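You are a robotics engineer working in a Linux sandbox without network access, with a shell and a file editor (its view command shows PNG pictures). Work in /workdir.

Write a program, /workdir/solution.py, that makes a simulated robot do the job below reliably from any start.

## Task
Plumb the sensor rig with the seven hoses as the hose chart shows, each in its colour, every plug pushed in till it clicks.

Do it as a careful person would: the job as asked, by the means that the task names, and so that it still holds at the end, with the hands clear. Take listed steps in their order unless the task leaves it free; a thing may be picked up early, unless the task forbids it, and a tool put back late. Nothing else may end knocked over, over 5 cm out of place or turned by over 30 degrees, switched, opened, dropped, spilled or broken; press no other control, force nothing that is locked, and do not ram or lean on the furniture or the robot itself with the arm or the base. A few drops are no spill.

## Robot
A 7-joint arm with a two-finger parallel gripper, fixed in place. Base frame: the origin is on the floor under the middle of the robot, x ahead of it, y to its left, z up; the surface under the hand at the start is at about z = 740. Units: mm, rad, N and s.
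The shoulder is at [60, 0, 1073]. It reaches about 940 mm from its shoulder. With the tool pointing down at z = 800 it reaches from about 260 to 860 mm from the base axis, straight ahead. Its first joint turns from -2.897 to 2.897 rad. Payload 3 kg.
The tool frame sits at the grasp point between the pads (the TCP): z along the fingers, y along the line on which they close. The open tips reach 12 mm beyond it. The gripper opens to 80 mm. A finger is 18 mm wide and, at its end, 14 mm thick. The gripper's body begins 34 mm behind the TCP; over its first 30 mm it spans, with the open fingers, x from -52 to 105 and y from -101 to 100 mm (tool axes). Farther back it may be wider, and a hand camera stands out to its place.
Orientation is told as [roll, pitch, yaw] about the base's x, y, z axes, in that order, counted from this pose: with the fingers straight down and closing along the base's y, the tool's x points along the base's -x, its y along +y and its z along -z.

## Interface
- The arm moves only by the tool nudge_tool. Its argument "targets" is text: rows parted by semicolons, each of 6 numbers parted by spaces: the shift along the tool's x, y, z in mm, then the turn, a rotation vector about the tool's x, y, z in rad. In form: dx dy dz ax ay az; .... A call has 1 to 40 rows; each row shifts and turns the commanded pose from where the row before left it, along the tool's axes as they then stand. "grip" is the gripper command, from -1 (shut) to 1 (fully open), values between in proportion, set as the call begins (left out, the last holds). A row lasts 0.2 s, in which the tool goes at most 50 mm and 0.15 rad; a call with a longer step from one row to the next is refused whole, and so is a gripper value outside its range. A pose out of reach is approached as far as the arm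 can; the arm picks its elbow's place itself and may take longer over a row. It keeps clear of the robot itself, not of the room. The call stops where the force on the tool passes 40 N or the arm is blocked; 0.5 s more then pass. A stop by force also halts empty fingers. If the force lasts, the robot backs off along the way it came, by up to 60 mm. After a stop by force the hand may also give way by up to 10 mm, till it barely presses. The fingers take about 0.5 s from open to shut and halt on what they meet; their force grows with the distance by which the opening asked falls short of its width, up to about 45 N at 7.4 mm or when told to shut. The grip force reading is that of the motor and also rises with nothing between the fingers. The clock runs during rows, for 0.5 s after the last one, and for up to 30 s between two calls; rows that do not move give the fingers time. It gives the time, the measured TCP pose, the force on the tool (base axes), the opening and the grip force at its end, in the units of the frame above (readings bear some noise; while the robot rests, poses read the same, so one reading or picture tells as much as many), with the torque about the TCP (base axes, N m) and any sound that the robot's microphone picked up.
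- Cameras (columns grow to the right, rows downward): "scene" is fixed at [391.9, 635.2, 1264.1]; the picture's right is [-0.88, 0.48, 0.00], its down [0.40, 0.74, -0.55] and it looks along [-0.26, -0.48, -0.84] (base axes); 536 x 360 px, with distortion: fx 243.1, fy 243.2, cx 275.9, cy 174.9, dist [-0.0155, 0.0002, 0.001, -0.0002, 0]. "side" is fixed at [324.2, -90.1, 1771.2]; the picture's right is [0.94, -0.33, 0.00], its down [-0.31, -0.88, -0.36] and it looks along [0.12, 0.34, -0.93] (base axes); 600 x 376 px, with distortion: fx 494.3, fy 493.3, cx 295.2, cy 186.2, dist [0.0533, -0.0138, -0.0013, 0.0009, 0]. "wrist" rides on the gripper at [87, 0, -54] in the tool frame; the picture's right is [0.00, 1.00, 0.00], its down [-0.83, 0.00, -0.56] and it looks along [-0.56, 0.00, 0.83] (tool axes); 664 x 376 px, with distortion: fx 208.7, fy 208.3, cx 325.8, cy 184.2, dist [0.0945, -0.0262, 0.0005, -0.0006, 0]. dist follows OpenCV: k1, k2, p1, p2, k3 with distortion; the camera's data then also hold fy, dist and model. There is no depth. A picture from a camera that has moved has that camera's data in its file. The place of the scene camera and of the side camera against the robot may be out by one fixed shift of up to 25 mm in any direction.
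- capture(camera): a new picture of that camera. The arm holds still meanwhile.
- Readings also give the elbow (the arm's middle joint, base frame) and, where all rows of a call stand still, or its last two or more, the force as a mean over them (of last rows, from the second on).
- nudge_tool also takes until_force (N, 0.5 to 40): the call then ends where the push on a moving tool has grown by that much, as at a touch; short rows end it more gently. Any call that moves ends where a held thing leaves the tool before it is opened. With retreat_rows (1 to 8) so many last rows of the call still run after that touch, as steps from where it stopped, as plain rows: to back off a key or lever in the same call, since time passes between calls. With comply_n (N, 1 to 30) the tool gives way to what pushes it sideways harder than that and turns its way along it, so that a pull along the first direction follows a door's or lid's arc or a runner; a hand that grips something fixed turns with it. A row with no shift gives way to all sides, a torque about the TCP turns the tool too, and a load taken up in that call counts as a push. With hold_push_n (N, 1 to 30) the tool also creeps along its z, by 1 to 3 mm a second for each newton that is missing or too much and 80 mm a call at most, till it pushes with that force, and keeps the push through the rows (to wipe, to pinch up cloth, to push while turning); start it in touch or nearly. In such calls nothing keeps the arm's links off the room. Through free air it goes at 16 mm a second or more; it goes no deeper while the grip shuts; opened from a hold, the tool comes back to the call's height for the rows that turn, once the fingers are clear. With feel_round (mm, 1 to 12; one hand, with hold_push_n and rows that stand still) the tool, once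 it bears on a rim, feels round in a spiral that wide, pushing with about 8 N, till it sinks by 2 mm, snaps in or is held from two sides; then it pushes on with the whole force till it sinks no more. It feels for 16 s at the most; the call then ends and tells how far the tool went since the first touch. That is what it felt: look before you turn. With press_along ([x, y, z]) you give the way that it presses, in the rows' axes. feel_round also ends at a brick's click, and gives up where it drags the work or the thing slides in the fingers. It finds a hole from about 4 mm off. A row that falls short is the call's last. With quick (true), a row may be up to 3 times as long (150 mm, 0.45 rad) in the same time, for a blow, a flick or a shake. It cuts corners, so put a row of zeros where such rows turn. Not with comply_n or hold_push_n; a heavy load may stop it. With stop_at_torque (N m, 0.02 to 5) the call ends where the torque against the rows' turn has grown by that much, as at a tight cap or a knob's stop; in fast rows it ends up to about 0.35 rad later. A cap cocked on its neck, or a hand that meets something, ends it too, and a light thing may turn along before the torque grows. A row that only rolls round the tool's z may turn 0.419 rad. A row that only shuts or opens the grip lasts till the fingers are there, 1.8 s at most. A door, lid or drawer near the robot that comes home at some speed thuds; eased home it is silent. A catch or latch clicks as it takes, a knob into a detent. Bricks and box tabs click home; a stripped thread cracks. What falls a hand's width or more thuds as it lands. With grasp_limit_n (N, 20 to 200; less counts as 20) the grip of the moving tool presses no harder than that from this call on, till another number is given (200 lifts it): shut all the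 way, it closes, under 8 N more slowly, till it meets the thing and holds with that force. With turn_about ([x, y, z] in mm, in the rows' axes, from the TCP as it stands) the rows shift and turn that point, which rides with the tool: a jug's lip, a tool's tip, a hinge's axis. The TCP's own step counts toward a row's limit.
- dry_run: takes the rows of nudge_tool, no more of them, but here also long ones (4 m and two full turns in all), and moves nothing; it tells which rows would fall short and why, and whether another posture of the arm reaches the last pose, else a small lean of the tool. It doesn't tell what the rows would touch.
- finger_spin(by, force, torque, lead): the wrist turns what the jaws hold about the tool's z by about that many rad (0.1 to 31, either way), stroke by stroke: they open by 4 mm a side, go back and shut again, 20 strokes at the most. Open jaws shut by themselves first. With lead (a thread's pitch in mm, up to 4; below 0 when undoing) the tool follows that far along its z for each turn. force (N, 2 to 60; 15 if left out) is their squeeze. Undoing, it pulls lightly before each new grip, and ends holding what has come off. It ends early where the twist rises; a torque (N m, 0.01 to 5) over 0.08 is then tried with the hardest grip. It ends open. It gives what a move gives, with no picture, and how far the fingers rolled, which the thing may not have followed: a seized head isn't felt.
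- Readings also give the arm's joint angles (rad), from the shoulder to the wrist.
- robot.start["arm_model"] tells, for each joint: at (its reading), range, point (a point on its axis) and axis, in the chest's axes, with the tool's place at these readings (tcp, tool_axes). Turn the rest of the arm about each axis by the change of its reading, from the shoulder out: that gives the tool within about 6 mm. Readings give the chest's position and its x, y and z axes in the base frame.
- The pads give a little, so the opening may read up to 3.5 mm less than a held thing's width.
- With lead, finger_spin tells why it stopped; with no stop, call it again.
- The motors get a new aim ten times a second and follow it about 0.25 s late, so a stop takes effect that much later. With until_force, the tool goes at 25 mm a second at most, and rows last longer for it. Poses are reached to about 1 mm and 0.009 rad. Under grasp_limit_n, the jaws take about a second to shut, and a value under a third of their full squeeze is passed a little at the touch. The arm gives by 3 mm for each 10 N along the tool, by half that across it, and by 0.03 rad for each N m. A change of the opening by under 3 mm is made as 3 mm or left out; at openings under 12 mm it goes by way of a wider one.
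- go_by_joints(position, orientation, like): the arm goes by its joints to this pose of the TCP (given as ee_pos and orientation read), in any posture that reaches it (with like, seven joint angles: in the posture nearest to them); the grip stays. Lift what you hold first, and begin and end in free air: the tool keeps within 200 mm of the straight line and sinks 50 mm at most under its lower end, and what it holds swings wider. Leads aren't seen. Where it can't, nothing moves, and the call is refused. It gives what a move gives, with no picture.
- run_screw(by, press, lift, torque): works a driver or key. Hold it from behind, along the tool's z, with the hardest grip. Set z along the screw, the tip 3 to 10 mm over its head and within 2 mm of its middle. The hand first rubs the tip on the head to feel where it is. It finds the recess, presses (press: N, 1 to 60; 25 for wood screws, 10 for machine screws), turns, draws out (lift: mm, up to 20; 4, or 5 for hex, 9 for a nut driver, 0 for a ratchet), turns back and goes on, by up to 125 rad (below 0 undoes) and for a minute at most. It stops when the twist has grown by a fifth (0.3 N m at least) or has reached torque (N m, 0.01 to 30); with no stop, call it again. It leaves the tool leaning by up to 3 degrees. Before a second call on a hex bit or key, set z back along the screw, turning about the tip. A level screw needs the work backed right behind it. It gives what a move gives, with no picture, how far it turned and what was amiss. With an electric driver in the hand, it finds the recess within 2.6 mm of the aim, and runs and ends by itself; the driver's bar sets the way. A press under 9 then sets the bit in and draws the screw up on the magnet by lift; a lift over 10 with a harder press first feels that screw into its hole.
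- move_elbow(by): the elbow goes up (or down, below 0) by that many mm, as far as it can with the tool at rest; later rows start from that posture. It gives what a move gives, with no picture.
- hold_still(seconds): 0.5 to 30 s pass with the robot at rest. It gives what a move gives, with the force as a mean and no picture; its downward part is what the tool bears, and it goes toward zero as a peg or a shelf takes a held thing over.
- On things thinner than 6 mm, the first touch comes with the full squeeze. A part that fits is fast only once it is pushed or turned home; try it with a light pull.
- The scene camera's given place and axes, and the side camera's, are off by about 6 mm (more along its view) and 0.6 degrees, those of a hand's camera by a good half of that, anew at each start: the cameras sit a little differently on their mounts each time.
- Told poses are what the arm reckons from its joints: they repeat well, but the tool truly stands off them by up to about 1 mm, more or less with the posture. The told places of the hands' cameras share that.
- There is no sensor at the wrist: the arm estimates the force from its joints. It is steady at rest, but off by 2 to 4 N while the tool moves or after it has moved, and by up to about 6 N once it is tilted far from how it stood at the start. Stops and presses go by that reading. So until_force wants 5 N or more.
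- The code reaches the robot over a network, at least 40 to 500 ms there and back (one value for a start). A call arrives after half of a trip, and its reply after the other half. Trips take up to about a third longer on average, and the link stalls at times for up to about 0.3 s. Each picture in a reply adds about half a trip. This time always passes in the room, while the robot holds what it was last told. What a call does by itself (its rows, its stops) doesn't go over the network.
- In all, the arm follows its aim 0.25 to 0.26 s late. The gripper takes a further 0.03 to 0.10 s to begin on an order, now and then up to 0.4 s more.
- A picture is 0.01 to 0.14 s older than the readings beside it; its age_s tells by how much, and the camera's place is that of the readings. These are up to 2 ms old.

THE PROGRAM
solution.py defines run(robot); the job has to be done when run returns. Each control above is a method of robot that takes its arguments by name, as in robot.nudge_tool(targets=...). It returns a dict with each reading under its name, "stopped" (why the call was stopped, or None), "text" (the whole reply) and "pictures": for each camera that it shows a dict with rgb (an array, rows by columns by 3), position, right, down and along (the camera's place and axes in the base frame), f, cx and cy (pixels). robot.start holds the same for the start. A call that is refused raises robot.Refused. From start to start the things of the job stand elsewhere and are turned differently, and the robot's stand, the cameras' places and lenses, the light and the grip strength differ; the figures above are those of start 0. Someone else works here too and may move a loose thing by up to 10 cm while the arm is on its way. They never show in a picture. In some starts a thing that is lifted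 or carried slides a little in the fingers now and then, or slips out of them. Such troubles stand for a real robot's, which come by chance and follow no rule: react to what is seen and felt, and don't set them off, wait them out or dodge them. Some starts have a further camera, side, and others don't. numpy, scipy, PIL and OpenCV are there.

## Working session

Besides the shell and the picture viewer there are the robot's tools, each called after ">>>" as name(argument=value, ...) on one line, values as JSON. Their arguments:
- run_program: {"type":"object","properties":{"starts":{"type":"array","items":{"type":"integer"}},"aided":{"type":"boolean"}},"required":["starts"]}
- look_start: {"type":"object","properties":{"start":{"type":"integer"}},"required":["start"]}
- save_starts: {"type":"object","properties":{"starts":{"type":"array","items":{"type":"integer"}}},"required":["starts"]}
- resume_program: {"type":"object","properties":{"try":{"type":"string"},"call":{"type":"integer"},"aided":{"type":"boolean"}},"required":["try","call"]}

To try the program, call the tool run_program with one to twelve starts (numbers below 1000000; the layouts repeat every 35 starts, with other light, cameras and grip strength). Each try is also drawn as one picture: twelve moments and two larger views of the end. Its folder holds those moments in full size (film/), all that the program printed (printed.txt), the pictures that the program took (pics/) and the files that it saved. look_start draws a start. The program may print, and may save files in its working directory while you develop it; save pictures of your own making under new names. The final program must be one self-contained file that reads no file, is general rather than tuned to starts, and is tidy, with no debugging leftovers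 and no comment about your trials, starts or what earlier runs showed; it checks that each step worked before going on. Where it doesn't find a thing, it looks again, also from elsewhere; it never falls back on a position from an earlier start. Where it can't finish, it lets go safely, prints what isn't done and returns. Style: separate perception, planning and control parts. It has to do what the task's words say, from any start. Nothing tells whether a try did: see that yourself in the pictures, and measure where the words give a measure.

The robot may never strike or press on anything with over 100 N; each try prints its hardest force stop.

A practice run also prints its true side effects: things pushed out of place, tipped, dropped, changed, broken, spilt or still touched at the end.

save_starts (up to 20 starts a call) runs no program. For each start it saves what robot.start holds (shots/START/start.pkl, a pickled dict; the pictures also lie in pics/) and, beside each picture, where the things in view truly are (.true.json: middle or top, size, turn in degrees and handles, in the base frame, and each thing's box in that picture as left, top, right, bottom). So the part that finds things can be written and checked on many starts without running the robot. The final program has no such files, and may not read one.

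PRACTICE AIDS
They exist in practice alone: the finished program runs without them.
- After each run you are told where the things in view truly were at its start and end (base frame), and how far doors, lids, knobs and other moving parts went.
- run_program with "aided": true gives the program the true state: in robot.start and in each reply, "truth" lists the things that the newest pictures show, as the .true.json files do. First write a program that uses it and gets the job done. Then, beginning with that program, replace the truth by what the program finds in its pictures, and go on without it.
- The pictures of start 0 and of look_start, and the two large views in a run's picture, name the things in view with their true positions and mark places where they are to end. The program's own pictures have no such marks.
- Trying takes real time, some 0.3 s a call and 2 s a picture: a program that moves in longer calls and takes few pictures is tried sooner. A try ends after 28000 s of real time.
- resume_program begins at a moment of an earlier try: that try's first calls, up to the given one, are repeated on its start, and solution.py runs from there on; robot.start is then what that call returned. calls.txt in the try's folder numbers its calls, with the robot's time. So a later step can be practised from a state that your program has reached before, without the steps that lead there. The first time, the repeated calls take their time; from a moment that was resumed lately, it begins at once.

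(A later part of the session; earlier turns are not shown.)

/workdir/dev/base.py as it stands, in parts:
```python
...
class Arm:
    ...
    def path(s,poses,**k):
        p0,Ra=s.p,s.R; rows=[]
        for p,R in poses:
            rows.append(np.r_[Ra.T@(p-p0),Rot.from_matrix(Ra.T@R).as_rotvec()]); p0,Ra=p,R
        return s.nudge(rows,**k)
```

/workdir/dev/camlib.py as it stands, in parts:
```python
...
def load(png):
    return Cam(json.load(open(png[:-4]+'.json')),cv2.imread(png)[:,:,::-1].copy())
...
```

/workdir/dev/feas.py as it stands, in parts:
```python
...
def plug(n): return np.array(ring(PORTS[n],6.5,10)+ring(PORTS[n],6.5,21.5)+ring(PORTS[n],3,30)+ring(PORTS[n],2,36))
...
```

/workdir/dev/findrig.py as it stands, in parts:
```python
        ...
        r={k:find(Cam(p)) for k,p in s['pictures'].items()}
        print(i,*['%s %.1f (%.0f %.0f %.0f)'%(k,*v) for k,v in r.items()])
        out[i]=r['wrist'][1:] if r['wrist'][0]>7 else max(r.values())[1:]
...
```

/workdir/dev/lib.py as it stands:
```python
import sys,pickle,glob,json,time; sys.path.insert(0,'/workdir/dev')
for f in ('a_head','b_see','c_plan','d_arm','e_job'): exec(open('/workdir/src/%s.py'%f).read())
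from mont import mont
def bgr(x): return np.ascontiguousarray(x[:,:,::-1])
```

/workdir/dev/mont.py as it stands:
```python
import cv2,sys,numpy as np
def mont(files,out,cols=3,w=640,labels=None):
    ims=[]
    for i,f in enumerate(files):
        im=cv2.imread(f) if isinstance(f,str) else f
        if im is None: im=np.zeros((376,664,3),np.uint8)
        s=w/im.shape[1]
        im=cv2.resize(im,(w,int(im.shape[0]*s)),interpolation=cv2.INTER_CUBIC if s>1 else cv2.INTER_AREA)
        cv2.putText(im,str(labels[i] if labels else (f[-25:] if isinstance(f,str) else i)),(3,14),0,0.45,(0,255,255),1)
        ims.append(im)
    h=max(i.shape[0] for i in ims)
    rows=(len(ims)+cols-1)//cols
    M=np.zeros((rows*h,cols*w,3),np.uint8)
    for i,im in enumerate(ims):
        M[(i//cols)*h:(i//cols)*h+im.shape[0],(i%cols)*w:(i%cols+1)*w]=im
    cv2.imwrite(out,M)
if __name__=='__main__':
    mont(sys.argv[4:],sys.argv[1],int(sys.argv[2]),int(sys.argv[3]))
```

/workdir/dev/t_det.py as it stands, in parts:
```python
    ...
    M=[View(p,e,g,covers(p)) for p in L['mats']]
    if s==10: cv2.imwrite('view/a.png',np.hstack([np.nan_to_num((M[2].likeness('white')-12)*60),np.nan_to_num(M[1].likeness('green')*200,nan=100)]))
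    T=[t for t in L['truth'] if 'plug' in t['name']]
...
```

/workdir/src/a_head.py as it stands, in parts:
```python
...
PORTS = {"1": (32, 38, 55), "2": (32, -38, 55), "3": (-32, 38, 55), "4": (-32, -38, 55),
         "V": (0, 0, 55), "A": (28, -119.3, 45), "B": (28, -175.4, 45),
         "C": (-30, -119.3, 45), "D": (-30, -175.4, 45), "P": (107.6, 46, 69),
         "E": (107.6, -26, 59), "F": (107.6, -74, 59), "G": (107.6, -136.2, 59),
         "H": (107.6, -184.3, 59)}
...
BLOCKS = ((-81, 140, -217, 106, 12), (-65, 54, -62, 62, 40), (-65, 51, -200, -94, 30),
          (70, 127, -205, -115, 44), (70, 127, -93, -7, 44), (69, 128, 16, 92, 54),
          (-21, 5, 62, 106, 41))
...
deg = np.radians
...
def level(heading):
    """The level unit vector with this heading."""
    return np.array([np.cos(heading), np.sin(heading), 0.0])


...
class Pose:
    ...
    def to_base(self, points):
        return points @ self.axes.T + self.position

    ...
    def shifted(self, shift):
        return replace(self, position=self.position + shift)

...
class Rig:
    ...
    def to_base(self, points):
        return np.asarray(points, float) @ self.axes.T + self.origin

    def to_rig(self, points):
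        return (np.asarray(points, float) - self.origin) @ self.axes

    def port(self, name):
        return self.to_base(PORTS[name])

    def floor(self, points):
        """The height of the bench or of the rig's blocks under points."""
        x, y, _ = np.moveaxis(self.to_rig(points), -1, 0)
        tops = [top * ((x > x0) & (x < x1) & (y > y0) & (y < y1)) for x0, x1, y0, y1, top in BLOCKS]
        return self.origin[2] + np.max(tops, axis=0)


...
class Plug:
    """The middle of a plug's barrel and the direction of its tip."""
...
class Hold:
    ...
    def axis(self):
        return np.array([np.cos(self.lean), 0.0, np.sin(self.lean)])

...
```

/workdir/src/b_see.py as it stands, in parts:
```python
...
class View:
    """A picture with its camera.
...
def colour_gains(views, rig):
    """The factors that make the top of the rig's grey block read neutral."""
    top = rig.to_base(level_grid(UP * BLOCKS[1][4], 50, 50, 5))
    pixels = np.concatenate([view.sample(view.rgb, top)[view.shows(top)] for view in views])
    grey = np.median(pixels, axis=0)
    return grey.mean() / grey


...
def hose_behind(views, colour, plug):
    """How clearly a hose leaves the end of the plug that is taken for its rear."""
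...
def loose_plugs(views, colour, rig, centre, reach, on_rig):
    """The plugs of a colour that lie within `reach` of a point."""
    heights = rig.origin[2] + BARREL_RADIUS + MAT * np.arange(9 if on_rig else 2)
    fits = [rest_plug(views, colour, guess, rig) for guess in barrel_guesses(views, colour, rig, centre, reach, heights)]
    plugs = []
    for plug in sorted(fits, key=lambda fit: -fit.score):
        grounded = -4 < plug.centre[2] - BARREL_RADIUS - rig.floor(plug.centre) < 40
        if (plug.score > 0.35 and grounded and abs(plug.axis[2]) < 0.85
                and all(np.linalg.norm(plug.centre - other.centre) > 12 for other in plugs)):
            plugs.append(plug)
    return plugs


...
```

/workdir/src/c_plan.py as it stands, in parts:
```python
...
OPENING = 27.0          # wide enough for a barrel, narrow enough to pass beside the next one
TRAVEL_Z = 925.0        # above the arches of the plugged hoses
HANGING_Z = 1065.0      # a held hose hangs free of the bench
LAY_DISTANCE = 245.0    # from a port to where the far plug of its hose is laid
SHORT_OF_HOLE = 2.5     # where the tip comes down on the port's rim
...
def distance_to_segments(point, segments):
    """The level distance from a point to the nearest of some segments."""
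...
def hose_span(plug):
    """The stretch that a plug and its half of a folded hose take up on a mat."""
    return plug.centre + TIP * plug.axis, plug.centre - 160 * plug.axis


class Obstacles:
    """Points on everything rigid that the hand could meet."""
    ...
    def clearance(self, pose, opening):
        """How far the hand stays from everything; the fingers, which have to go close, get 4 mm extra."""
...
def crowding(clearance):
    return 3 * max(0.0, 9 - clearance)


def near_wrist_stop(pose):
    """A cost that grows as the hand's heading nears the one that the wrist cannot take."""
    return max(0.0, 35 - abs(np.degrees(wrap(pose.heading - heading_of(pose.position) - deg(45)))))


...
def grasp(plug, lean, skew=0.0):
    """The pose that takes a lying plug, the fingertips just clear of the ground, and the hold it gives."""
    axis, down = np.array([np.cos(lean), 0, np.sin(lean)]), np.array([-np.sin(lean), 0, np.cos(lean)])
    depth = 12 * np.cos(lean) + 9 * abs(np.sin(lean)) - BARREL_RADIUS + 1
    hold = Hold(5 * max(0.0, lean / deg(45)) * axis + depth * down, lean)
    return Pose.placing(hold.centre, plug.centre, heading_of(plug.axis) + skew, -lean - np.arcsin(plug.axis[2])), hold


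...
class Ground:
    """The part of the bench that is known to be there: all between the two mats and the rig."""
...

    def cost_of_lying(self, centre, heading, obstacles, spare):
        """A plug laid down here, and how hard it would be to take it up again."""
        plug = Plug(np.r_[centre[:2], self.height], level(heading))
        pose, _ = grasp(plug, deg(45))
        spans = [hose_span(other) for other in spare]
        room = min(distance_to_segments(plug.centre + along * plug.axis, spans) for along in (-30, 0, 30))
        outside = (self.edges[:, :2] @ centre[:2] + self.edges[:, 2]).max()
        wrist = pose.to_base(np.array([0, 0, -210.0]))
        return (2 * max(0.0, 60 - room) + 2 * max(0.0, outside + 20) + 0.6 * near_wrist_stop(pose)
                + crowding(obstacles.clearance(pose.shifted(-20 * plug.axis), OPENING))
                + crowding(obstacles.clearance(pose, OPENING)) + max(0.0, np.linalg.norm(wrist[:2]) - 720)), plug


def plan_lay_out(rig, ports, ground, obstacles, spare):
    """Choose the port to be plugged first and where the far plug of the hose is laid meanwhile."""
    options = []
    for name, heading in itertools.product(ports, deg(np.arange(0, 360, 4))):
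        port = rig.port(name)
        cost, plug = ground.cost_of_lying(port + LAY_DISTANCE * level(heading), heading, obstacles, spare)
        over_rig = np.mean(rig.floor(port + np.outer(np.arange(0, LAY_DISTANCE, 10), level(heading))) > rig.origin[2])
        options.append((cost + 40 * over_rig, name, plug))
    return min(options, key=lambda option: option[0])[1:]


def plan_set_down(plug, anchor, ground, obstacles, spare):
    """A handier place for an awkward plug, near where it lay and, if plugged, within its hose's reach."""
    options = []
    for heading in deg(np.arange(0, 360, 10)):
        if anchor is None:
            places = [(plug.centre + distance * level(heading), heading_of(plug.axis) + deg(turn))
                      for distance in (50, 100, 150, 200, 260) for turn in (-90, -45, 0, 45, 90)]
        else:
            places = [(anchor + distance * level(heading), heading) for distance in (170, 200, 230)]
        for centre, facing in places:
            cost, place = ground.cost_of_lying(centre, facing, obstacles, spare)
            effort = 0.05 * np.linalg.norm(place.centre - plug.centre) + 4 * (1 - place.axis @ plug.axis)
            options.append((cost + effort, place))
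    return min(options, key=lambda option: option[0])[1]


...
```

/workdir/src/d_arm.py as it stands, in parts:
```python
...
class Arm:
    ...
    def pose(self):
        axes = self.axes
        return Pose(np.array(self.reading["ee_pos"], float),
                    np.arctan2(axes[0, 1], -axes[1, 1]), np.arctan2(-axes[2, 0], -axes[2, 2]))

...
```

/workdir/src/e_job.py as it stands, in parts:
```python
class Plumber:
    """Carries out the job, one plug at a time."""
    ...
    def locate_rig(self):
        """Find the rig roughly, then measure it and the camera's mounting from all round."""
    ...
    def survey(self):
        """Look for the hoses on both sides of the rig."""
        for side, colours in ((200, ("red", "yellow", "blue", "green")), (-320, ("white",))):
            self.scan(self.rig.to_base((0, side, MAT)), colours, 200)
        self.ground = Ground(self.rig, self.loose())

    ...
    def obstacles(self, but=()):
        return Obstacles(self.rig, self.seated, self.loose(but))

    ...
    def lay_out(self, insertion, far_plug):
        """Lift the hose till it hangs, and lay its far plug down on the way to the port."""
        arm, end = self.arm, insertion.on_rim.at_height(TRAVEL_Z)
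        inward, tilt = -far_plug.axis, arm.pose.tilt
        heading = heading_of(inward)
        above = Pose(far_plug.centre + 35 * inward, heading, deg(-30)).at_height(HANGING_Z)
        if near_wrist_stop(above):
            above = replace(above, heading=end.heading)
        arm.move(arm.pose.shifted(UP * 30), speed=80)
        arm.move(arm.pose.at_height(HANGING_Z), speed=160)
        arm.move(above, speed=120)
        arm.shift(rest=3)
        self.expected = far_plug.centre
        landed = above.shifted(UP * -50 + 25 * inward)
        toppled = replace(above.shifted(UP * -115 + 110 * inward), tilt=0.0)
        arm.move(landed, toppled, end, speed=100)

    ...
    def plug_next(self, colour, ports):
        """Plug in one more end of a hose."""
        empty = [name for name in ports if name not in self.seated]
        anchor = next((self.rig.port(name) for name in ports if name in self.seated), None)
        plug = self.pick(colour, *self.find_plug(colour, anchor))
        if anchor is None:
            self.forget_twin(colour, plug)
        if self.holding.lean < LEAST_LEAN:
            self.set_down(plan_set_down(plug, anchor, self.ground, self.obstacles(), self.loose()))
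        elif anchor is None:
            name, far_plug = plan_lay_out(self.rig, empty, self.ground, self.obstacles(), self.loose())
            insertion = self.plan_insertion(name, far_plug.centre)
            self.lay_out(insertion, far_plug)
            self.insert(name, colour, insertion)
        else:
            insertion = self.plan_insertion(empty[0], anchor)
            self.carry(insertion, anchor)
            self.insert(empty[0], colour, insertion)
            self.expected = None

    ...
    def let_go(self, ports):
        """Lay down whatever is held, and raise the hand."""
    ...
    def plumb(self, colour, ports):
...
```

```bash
    def __init__(s,r): s.r=r; s.start=r.start; s.Refused=r.Refused; _S['n']=0
    def __getattr__(s,n):
        fn=getattr(s.r,n)
        def w(**k):
            r=fn(**k); _S['n']+=1; p=_S['p']
            if n=='dry_run' and 'every row is in reach' not in r: L('   dry no')
            if n=='capture': L('   pic',_S['n'])
            if n=='nudge_tool':
                p.arm.reading=r; ins=_S.get('ins'); x=''
                if ins:
                    B=tool_axes(ins.home.heading,0)*[1,-1,-1]; t=_truth(p.arm.pose.position,_S['col'])
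                    x='rim %s home %s'%((p.arm.pose.position-ins.on_rim.position)@B,(p.arm.pose.position-ins.home.position)@B)
                    if t and np.linalg.norm(t['centre']-p.arm.pose.position)<40: x+=' true %s hand %s tilt %s'%((t['centre']-p.rig.port(_S['port']))@B,p.arm.pose.to_tool(np.array(t['centre'])),t['tilt'])
                    L('     #%d'%_S['n'],x,'F',np.array(r['force'])@B,r['grip_width'],r.get('heard',''),(r['stopped'] or '')[:12])
                elif r['stopped'] or r.get('heard') or np.linalg.norm(r['force'])>9: L('     #%d'%_S['n'],_f(p.arm.pose) if p.rig else '','F',r['force'],r['grip_width'],r.get('heard',''),(r['stopped'] or '')[:150])
            return r
        return w
_init=Plumber.__init__
def _i(s,robot): _init(s,robot); _S['p']=s
Plumber.__init__=_i
_run=run
def run(robot):
    try: _run(_R(robot))
    except Exception: L(traceback.format_exc()); print(traceback.format_exc()[-300:])
    print('seated',''.join(sorted(_S['p'].seated)))
E
cat > dev/mk.sh <<'E'
cd /workdir; cat src/a_head.py src/b_see.py src/c_plan.py src/d_arm.py src/e_job.py "$@" > solution.py; python3 -m py_compile solution.py && wc -l solution.py
E
sed -i "s/for f in ('a_head','b_see')/for f in ('a_head','b_see','c_plan','d_arm','e_job')/" dev/lib.py
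python3 - <<'E'
h=open('/workdir/src/a_head.py').read()
a=h.index('CHART = ('); b=h.index("# The rig's frame")
h=h[:a]+'''CHART = (("blue", "4A"), ("yellow", "2C"), ("white", "FG"), ("green", "3D"),
         ("white", "PE"), ("white", "HV"), ("red", "1B"))

'''+h[b:]
open('/workdir/src/a_head.py','w').write(h)
E
sh dev/mk.sh src/x_log.py; python3 dev/t_det.py 2>&1 | grep -E "red|green" | cut -c1-150
cat > /tmp/t3.py <<'E'
exec(open('/workdir/dev/lib.py').read())
np.set_printoptions(precision=1,suppress=True,linewidth=200)
for s in (5,12,29):
    L=pickle.load(open(f'/workdir/runs/011_start{s}/log.pkl','rb')); rig=Rig(*L['rig']); e=L['e']
    g=colour_gains([View(p,e) for p in L['cal']],rig); M=[View(p,e,g) for p in L['mats']]
    t=time.process_time()
    ly={c:loose_plugs(M[2:] if c=='white' else M[:2],c,rig,rig.to_base((0,-330 if c=='white' else 190,0)),190,False) for c in ('red','yellow','blue','green','white')}
    print(s,{c:len(v) for c,v in ly.items()},time.process_time()-t); al=sum(ly.values(),[]); G=Ground(rig,al); seated=set()
    for c,ports in CHART:
        t=time.process_time(); p=min(ly[c],key=lambda p:np.linalg.norm(p.centre[:2])); O=Obstacles(rig,seated,[q for q in sum(ly.values(),[]) if q is not p]); gr=plan_grasps(p,O)
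        ly[c]=[q for q in ly[c] if np.linalg.norm(q.centre-p.centre)>45]; sp=sum(ly.values(),[]); O=Obstacles(rig,seated,sp)
        n,far=plan_lay_out(rig,ports,G,O,sp); cost=G.cost_of_lying(far.centre,heading_of(far.axis),O,sp)[0]
        I=plan_insertions(rig.port(n),gr[0][1],far.centre,O)[0]; c1=O.clearance(I.home,22.); seated.add(n); m=ports.replace(n,''); O=Obstacles(rig,seated,sp)
        J=plan_insertions(rig.port(m),gr[0][1],rig.port(n),O)[0]; seated.add(m)
        hd=lambda h:round(np.degrees(h-rig.yaw)%360)
        print('  ',c,rig.to_rig(p.centre)[:2],round(np.degrees(gr[0][1].lean)),n,'far',rig.to_rig(far.centre)[:2],hd(heading_of(far.axis)),'%.0f'%cost,'ins',hd(I.home.heading),round(np.degrees(I.home.tilt)),'%.0f'%c1,m,hd(J.home.heading),round(np.degrees(J.home.tilt)),'%.0f'%O.clearance(J.home,22.),'%.1fs'%(time.process_time()-t))
E
python3 /tmp/t3.py
```

```text
1168 solution.py
5 red 0.3 0.5 0.83/0.90/0.72(1.8,-1.1) 0.81/0.90/0.79(1.8,-1.0)
5 green 0.3 0.5 0.82/0.84/0.65 0.80/0.86/0.71
10 red 0.3 0.5 0.89/0.92/0.67(0.5,0.8) 0.88/0.90/0.68(0.7,0.1)
10 green 0.3 0.5 0.78/0.81/0.59 0.74/0.79/0.53
12 red 0.3 0.5 0.88/0.91/0.81(-1.1,1.1) 0.85/0.95/0.77(-0.3,1.2)
12 green 0.3 0.5 0.87/0.89/0.74 0.84/0.89/0.81
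19 red 0.3 0.5 0.85/0.89/0.75(0.6,0.0) 0.85/0.89/0.79(0.7,0.0)
19 green 0.3 0.5 0.81/0.79/0.52 0.79/0.78/0.50
26 red 0.3 0.5 0.91/0.93/0.74(-1.2,-0.1) 0.87/0.91/0.73(-0.7,-0.8)
26 green 0.3 0.4 0.88/0.91/0.80 0.88/0.88/0.73
29 red 0.3 0.4 0.92/0.97/0.83(-0.8,0.6) 0.91/0.97/0.86(-0.4,0.8)
29 green 0.3 0.5 0.79/0.88/0.62 0.74/0.84/0.58
33 red 0.3 0.4 0.94/0.96/0.82(1.5,-0.6) 0.94/0.98/0.82(0.8,-0.1)
33 green 0.3 0.5 0.88/0.90/0.71 0.85/0.87/0.78
22 red 0.4 0.4 0.92/0.97/0.75(0.8,0.3) 0.88/0.94/0.75(0.8,0.8)
22 green 0.4 0.4 0.88/0.89/0.73 0.86/0.92/0.80 0.20/0.91/0.80
5 {'red': 2, 'yellow': 2, 'blue': 2, 'green': 2, 'white': 6} 9.449842947999999
   blue [ 35.4 208.4] 45 A far [  32.9 -364.3] 271 117 ins 89 20 13 4 129 20 13 1.4s
   yellow [-108.9  221.6] 45 2 far [ 44.2 206.7] 87 47 ins 269 20 13 C 229 20 13 1.4s
   white [-121.8 -283.2] 45 G far [ -82.4 -290.9] 219 79 ins 149 20 13 F 129 20 13 1.4s
   green [107.3 201.8] 45 D far [ -92.8 -412.2] 255 11 ins 69 20 9 3 89 20 13 1.3s
   white [ -31.1 -284.1] 45 P far [ 51.8 284.6] 103 56 ins 229 20 9 E 229 20 12 1.4s
   white [  70.2 -232.8] 35 H far [ -32.4 -385.4] 235 0 ins 119 30 6 V 119 25 8 1.4s
   red [-36.6 215. ] 45 B far [ -97.6 -385.7] 239 0 ins 79 15 10 1 89 20 9 1.4s
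12 {'red': 2, 'yellow': 2, 'blue': 2, 'green': 2, 'white': 6} 9.476428167000002
   blue [ 62.9 171.5] 45 A far [  45.8 -363.7] 274 120 ins 90 20 13 4 130 20 13 1.7s
   yellow [-80.  191.6] 45 C far [ -46.4 -363.8] 266 106 ins 90 20 13 2 60 20 13 1.4s
   white [-110.  -291.3] 45 G far [ -85.  -287.6] 218 46 ins 150 20 13 F 130 20 13 1.4sTraceback (most recent call last):
  File "/tmp/t3.py", line 13, in <module>
    I=plan_insertions(rig.port(n),gr[0][1],far.centre,O)[0]; c1=O.clearance(I.home,22.); seated.add(n); m=ports.replace(n,''); O=Obstacles(rig,seated,sp)
                                  ~~^^^
IndexError: list index out of range
```

```bash
cd /workdir && cat > /tmp/t4.py <<'E'
exec(open('/workdir/dev/lib.py').read())
np.set_printoptions(precision=0,suppress=True,linewidth=200)
import os
W={}
if not os.path.exists('dev/worlds.pkl'):
  for s in (5,10,12,19,26,29,33,22):
    L=pickle.load(open(f'/workdir/runs/011_start{s}/log.pkl','rb')); rig=Rig(*L['rig']); e=L['e']
    g=colour_gains([View(p,e) for p in L['cal']],rig); M=[View(p,e,g) for p in L['mats']]
    ly={c:loose_plugs(M[2:] if c=='white' else M[:2],c,rig,rig.to_base((0,-330 if c=='white' else 190,0)),190,False) for c in ('red','yellow','blue','green','white')}
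    W[s]=((rig.origin,rig.yaw),{c:[(p.centre,p.axis,p.score) for p in v] for c,v in ly.items()})
  pickle.dump(W,open('dev/worlds.pkl','wb'))
W=pickle.load(open('dev/worlds.pkl','rb'))
im=np.full((800,1600,3),255,np.uint8)
for i,(s,(r,ly)) in enumerate(W.items()):
    rig=Rig(*r); o=np.array([(i%3)*530+220,(i//3)*260+110])
    px=lambda p:tuple((o+rig.to_rig(p)[[1,0]]*-0.5).astype(int).tolist())
    for x0,x1,y0,y1,t in BLOCKS: cv2.rectangle(im,px(rig.to_base((x0,y0,0))),px(rig.to_base((x1,y1,0))),(150,150,150))
    for n in PORTS: cv2.circle(im,px(rig.port(n)),3,(0,120,255))
    for c,v in ly.items():
        for p in v:
            p=Plug(*p); a,b=hose_span(p); col={'red':(0,0,255),'yellow':(0,200,200),'blue':(255,0,0),'green':(0,160,0),'white':(0,0,0)}[c]
            cv2.line(im,px(a),px(b),col); cv2.circle(im,px(p.centre),3,col,-1)
    cv2.arrowedLine(im,px(rig.origin),px(rig.origin*0.6),(200,0,200)); cv2.putText(im,'%d r=%.0f'%(s,np.linalg.norm(rig.origin[:2])),px(rig.to_base((190,0,0))),0,0.5,(0,0,0))
cv2.imwrite('view/a.png',im)
r,ly=W[5]; rig=Rig(*r); ly={c:[Plug(*p) for p in v] for c,v in ly.items()}; G=Ground(rig,sum(ly.values(),[])); ly['blue']=[]; sp=sum(ly.values(),[]); O=Obstacles(rig,set(),sp)
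for h in range(56,110,4):
    c=rig.port('4')+245*level(rig.yaw+deg(h)); cost,plug=G.cost_of_lying(c,rig.yaw+deg(h),O,sp); pose,_=grasp(plug,deg(45))
    print(h,rig.to_rig(c)[:2],'%.0f'%cost,'room %.0f'%distance_to_segments(c,[hose_span(p) for p in sp]),'%.0f %.0f %.0f'%(near_wrist_stop(pose),O.clearance(pose,OPENING),O.clearance(pose.shifted(-20*plug.axis),OPENING)))
E
python3 /tmp/t4.py
```

```text
56 [105. 165.] 254 room 15 29 -15 -16
60 [ 91. 174.] 272 room 16 27 -12 -16
64 [ 75. 182.] 224 room 30 24 -9 -16
68 [ 60. 189.] 159 room 46 21 -3 -13
72 [ 44. 195.] 139 room 44 18 1 -13
76 [ 27. 200.] 176 room 27 14 -2 -14
80 [ 11. 203.] 194 room 10 11 1 -12
84 [ -6. 206.] 196 room 7 8 2 -12
88 [-23. 207.] 192 room 14 4 -2 -11
92 [-41. 207.] 194 room 3 1 -2 -7
96 [-58. 206.] 155 room 12 0 -2 2
100 [-75. 203.] 136 room 5 0 4 6
104 [-91. 200.] 137 room 19 0 1 5
108 [-108.  195.] 159 room 6 0 7 5
```

View /workdir/view/a.png

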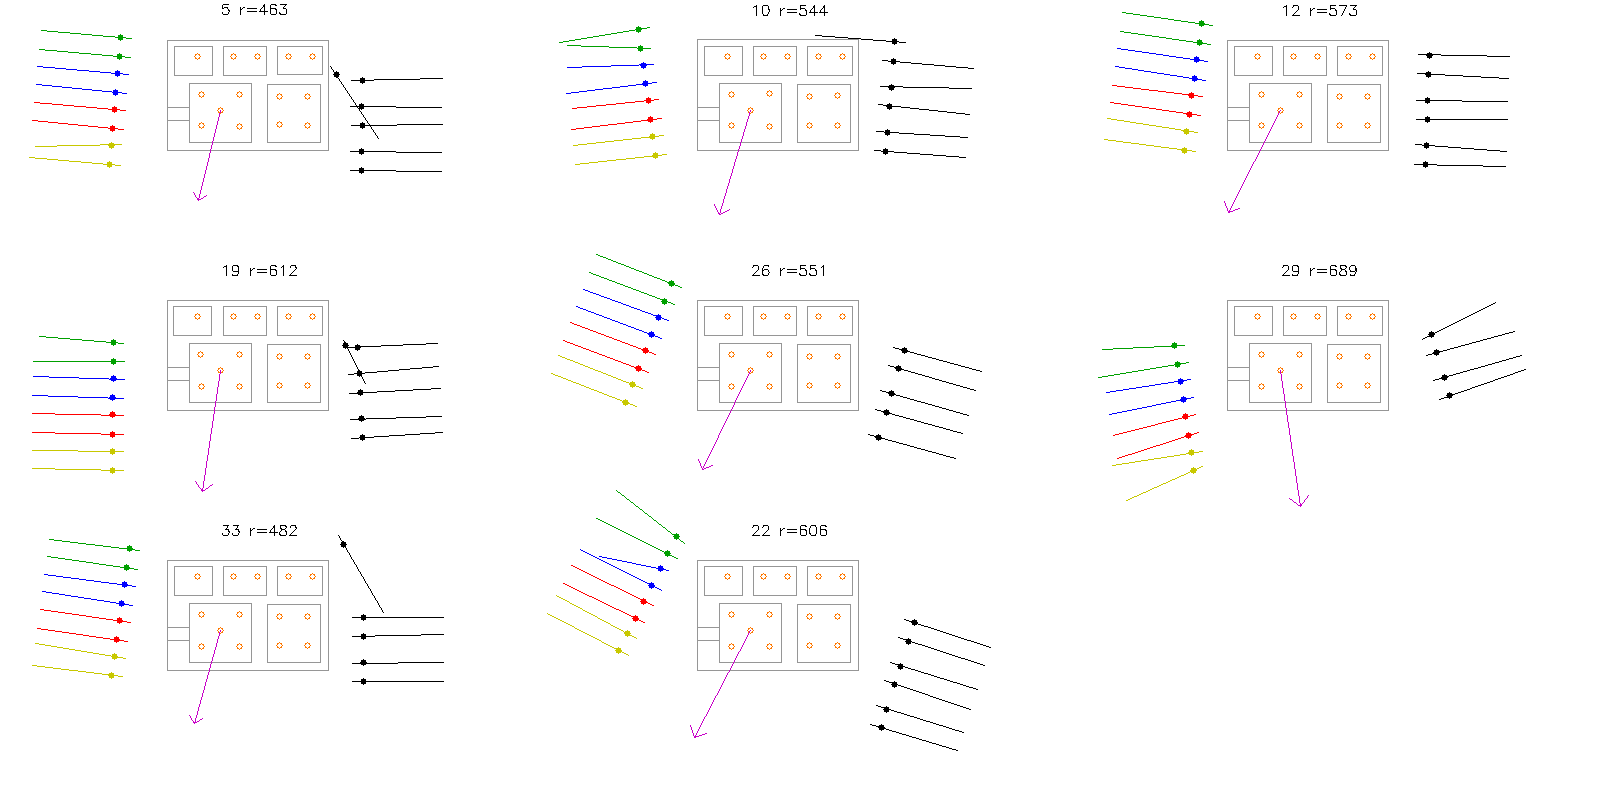

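```bash
cd /workdir && python3 - <<'E'
s=open('src/c_plan.py').read()
a=s.index("    def cost_of_lying"); b=s.index("def plan_set_down")
s=s[:a]+'''    def cost_of_lying(self, centre, heading, obstacles, spare):
        """How hard it would be to take up a plug that is laid down here, and that plug."""
        plug = Plug(np.r_[centre[:2], self.height], level(heading))
        spans = [hose_span(other) for other in spare]
        room = min(distance_to_segments(plug.centre + along * plug.axis, spans) for along in (-30, 0, 30))
        outside = (self.edges[:, :2] @ centre[:2] + self.edges[:, 2]).max()
        cost = 3 * max(0.0, 50 - room) + 0.2 * max(0.0, 100 - room) + 2 * max(0.0, outside + 10)
        if cost > 150:
            return 2 * cost, plug
        steep, shallow = (grasp(plug, deg(lean))[0] for lean in (35, 45))
        wrist = shallow.to_base(np.array([0, 0, -210.0]))
        return (cost + 0.6 * near_wrist_stop(steep) + max(0.0, np.linalg.norm(wrist[:2]) - 720)
                + crowding(obstacles.clearance(steep.shifted(-10 * plug.axis), OPENING))
                + 0.3 * crowding(obstacles.clearance(shallow, OPENING))), plug


def plan_lay_out(rig, ports, taken, ground, obstacles, spare):
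    """Choose the port to be plugged first and where the far plug of the hose is laid meanwhile."""
    options = []
    for name, heading in itertools.product(ports, deg(np.arange(0, 360, 3))):
        port = rig.port(name)
        cost, plug = ground.cost_of_lying(port + LAY_DISTANCE * level(heading), heading, obstacles, spare)
        over_rig = np.mean(rig.floor(port + np.outer(np.arange(0, LAY_DISTANCE, 10), level(heading))) > rig.origin[2])
        options.append((cost + 40 * over_rig + 0.1 * np.linalg.norm(plug.centre - taken.centre), name, plug))
    return min(options, key=lambda option: option[0])[1:]


'''+s[b:]
s=s.replace("LAY_DISTANCE = 245.0","LAY_DISTANCE = 255.0").replace("HANGING_Z = 1065.0","HANGING_Z = 1085.0")
open('src/c_plan.py','w').write(s)
s=open('src/e_job.py').read()
s=s.replace("plan_lay_out(self.rig, empty, self.ground","plan_lay_out(self.rig, empty, plug, self.ground")
s=s.replace("UP * -50 + 25 * inward","UP * -60 + 15 * inward").replace("UP * -115 + 110 * inward","UP * -130 + 100 * inward")
open('src/e_job.py','w').write(s)
s=open('src/b_see.py').read()
s=s.replace('''        if (plug.score > 0.35 and grounded and abs(plug.axis[2]) < 0.85
''','''        if (plug.score > 0.35 and grounded and abs(plug.axis[2]) < 0.85
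                and (colour != "white" or hose_behind(views, colour, plug) > 0.35)
''')
open('src/b_see.py','w').write(s)
h=open('/workdir/src/a_head.py').read()
a=h.index('CHART = ('); b=h.index("# The rig's frame")
h=h[:a]+'''CHART = (("white", "FG"), ("red", "1B"), ("blue", "4A"), ("yellow", "2C"),
         ("white", "HV"), ("white", "PE"), ("green", "3D"))

'''+h[b:]
open('/workdir/src/a_head.py','w').write(h)
E
cat > /tmp/only.py <<'E'
CHART_ALL=CHART
def _run(robot):
    p=Plumber(robot); p.locate_rig(); p.survey()
    for c,ports in CHART[:3]: p.plumb(c,ports)
    p.let_go("")
E
sh dev/mk.sh src/x_log.py /tmp/only.py
```

```text
1177 solution.py
```

>>> run_program(starts=[0,5], aided=true)

```text
start 0: the program ran to its end; ended at 458 s after 332 calls; force stops 0; side effects: none; picture: runs/012_start0/film.png
truly, at the start (base frame, mm): red hose middle [288.0, 388.0, 751.0]; red hose plug middle [340.0, 309.0, 754.0], turned 45.0 degrees; red hose plug middle [367.0, 336.0, 754.0], turned -135.0 degrees; white hose middle [829.0, -22.0, 751.0]; white hose plug middle [756.0, 37.0, 754.0], turned -140.0 degrees; white hose plug middle [785.0, 61.0, 754.0], turned 39.0 degrees; white hose middle [759.0, -79.0, 751.0]; white hose plug middle [686.0, -20.0, 754.0], turned -140.0 degrees; white hose plug middle [716.0, 4.0, 754.0], turned 39.0 degrees; white hose middle [690.0, -136.0, 751.0]; white hose plug middle [617.0, -77.0, 754.0], turned -140.0 degrees; white hose plug middle [646.0, -53.0, 754.0], turned 39.0 degrees; yellow hose middle [237.0, 336.0, 751.0]; yellow hose plug middle [289.0, 258.0, 754.0], turned -133.0 degrees; yellow hose plug middle [316.0, 285.0, 754.0], turned -134.0 degrees; green hose middle [390.0,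 489.0, 751.0]
truly, at the end (base frame, mm): red hose middle [554.0, 197.0, 820.0]; red hose plug middle [475.0, 273.0, 806.0], turned 164.0 degrees; red hose plug middle [623.0, 121.0, 795.0], turned 168.0 degrees; white hose middle [829.0, -22.0, 751.0]; white hose plug middle [756.0, 37.0, 755.0], turned -142.0 degrees; white hose plug middle [785.0, 61.0, 755.0], turned 44.0 degrees; white hose middle [761.0, -79.0, 751.0]; white hose plug middle [693.0, -17.0, 755.0], turned 50.0 degrees; white hose plug middle [716.0, 4.0, 755.0], turned 52.0 degrees; white hose middle [543.0, 9.0, 758.0]; white hose plug middle [488.0, 73.0, 752.0], turned 18.0 degrees; white hose plug middle [646.0, 70.0, 748.0], turned -72.0 degrees; yellow hose middle [237.0, 336.0, 751.0]; yellow hose plug middle [289.0, 258.0, 755.0], turned 46.0 degrees; yellow hose plug middle [315.0, 284.0, 755.0], turned -136.0 degrees; green hose middle [390.0, 489.0, 751.0]
white hose F-G: the plug did not click into port G
white hose F-G: the plug did not click into port G
white hose F-G: the plug did not click into port G
white hose F-G: the white plug is no longer where it was
blue hose 4-A: the blue plug cannot be reached
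blue hose 4-A: the blue plug cannot be reached
seated 14AB

start 5: the program ran to its end; ended at 653 s after 398 calls; force stops 0; side effects: none; picture: runs/012_start5/film.png
truly, at the start (base frame, mm): red hose middle [439.0, 204.0, 751.0]; red hose plug middle [413.0, 114.0, 754.0], turned -5.0 degrees; red hose plug middle [451.0, 111.0, 754.0], turned 176.0 degrees; white hose middle [536.0, -476.0, 751.0]; white hose plug middle [517.0, -384.0, 754.0], turned -179.0 degrees; white hose plug middle [555.0, -384.0, 754.0], turned 0.0 degrees; white hose middle [446.0, -476.0, 751.0]; white hose plug middle [427.0, -384.0, 754.0], turned -179.0 degrees; white hose plug middle [465.0, -384.0, 754.0], turned 0.0 degrees; white hose middle [356.0, -476.0, 751.0]; white hose plug middle [337.0, -384.0, 754.0], turned -179.0 degrees; white hose plug middle [375.0, -384.0, 754.0], turned 0.0 degrees; yellow hose middle [367.0, 210.0, 751.0]; yellow hose plug middle [341.0, 120.0, 754.0], turned 177.0 degrees; yellow hose plug middle [379.0, 117.0, 754.0], turned 177.0 degrees; green hose middle [583.0, 192.0, 751.0]
truly, at the end (base frame, mm): red hose middle [472.0, -148.0, 808.0]; red hose plug middle [485.0, -62.0, 807.0], turned 110.0 degrees; red hose plug middle [450.0, -260.0, 779.0], turned 105.0 degrees; white hose middle [536.0, -476.0, 751.0]; white hose plug middle [517.0, -384.0, 755.0], turned -164.0 degrees; white hose plug middle [555.0, -384.0, 755.0], turned -1.0 degrees; white hose middle [446.0, -476.0, 751.0]; white hose plug middle [427.0, -384.0, 755.0], turned -171.0 degrees; white hose plug middle [465.0, -384.0, 755.0], turned 0.0 degrees; white hose middle [369.0, -427.0, 754.0]; white hose plug middle [345.0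, -334.0, 749.0], turned 61.0 degrees; white hose plug middle [390.0, -336.0, 749.0], turned 43.0 degrees; yellow hose middle [367.0, 210.0, 751.0]; yellow hose plug middle [341.0, 120.0, 755.0], turned -23.0 degrees; yellow hose plug middle [378.0, 117.0, 754.0], turned 175.0 degrees; green hose middle [594.0, 191.0, 751.0]
white hose F-G: the grasp missed the barrel
white hose F-G: the grasp missed the barrel
white hose F-G: no loose white plug was found
white hose F-G: the grasp missed the barrel
red hose 1-B: the plug did not click into port B
red hose 1-B: the red plug cannot be reached
red hose 1-B: the red plug cannot be reached
red hose 1-B: the red plug cannot be reached
blue hose 4-A: the plug did not click into port A
blue hose 4-A: the blue plug cannot be reached
blue hose 4-A: the blue plug cannot be reached
blue hose 4-A: the grasp missed the barrel
seated 14
```

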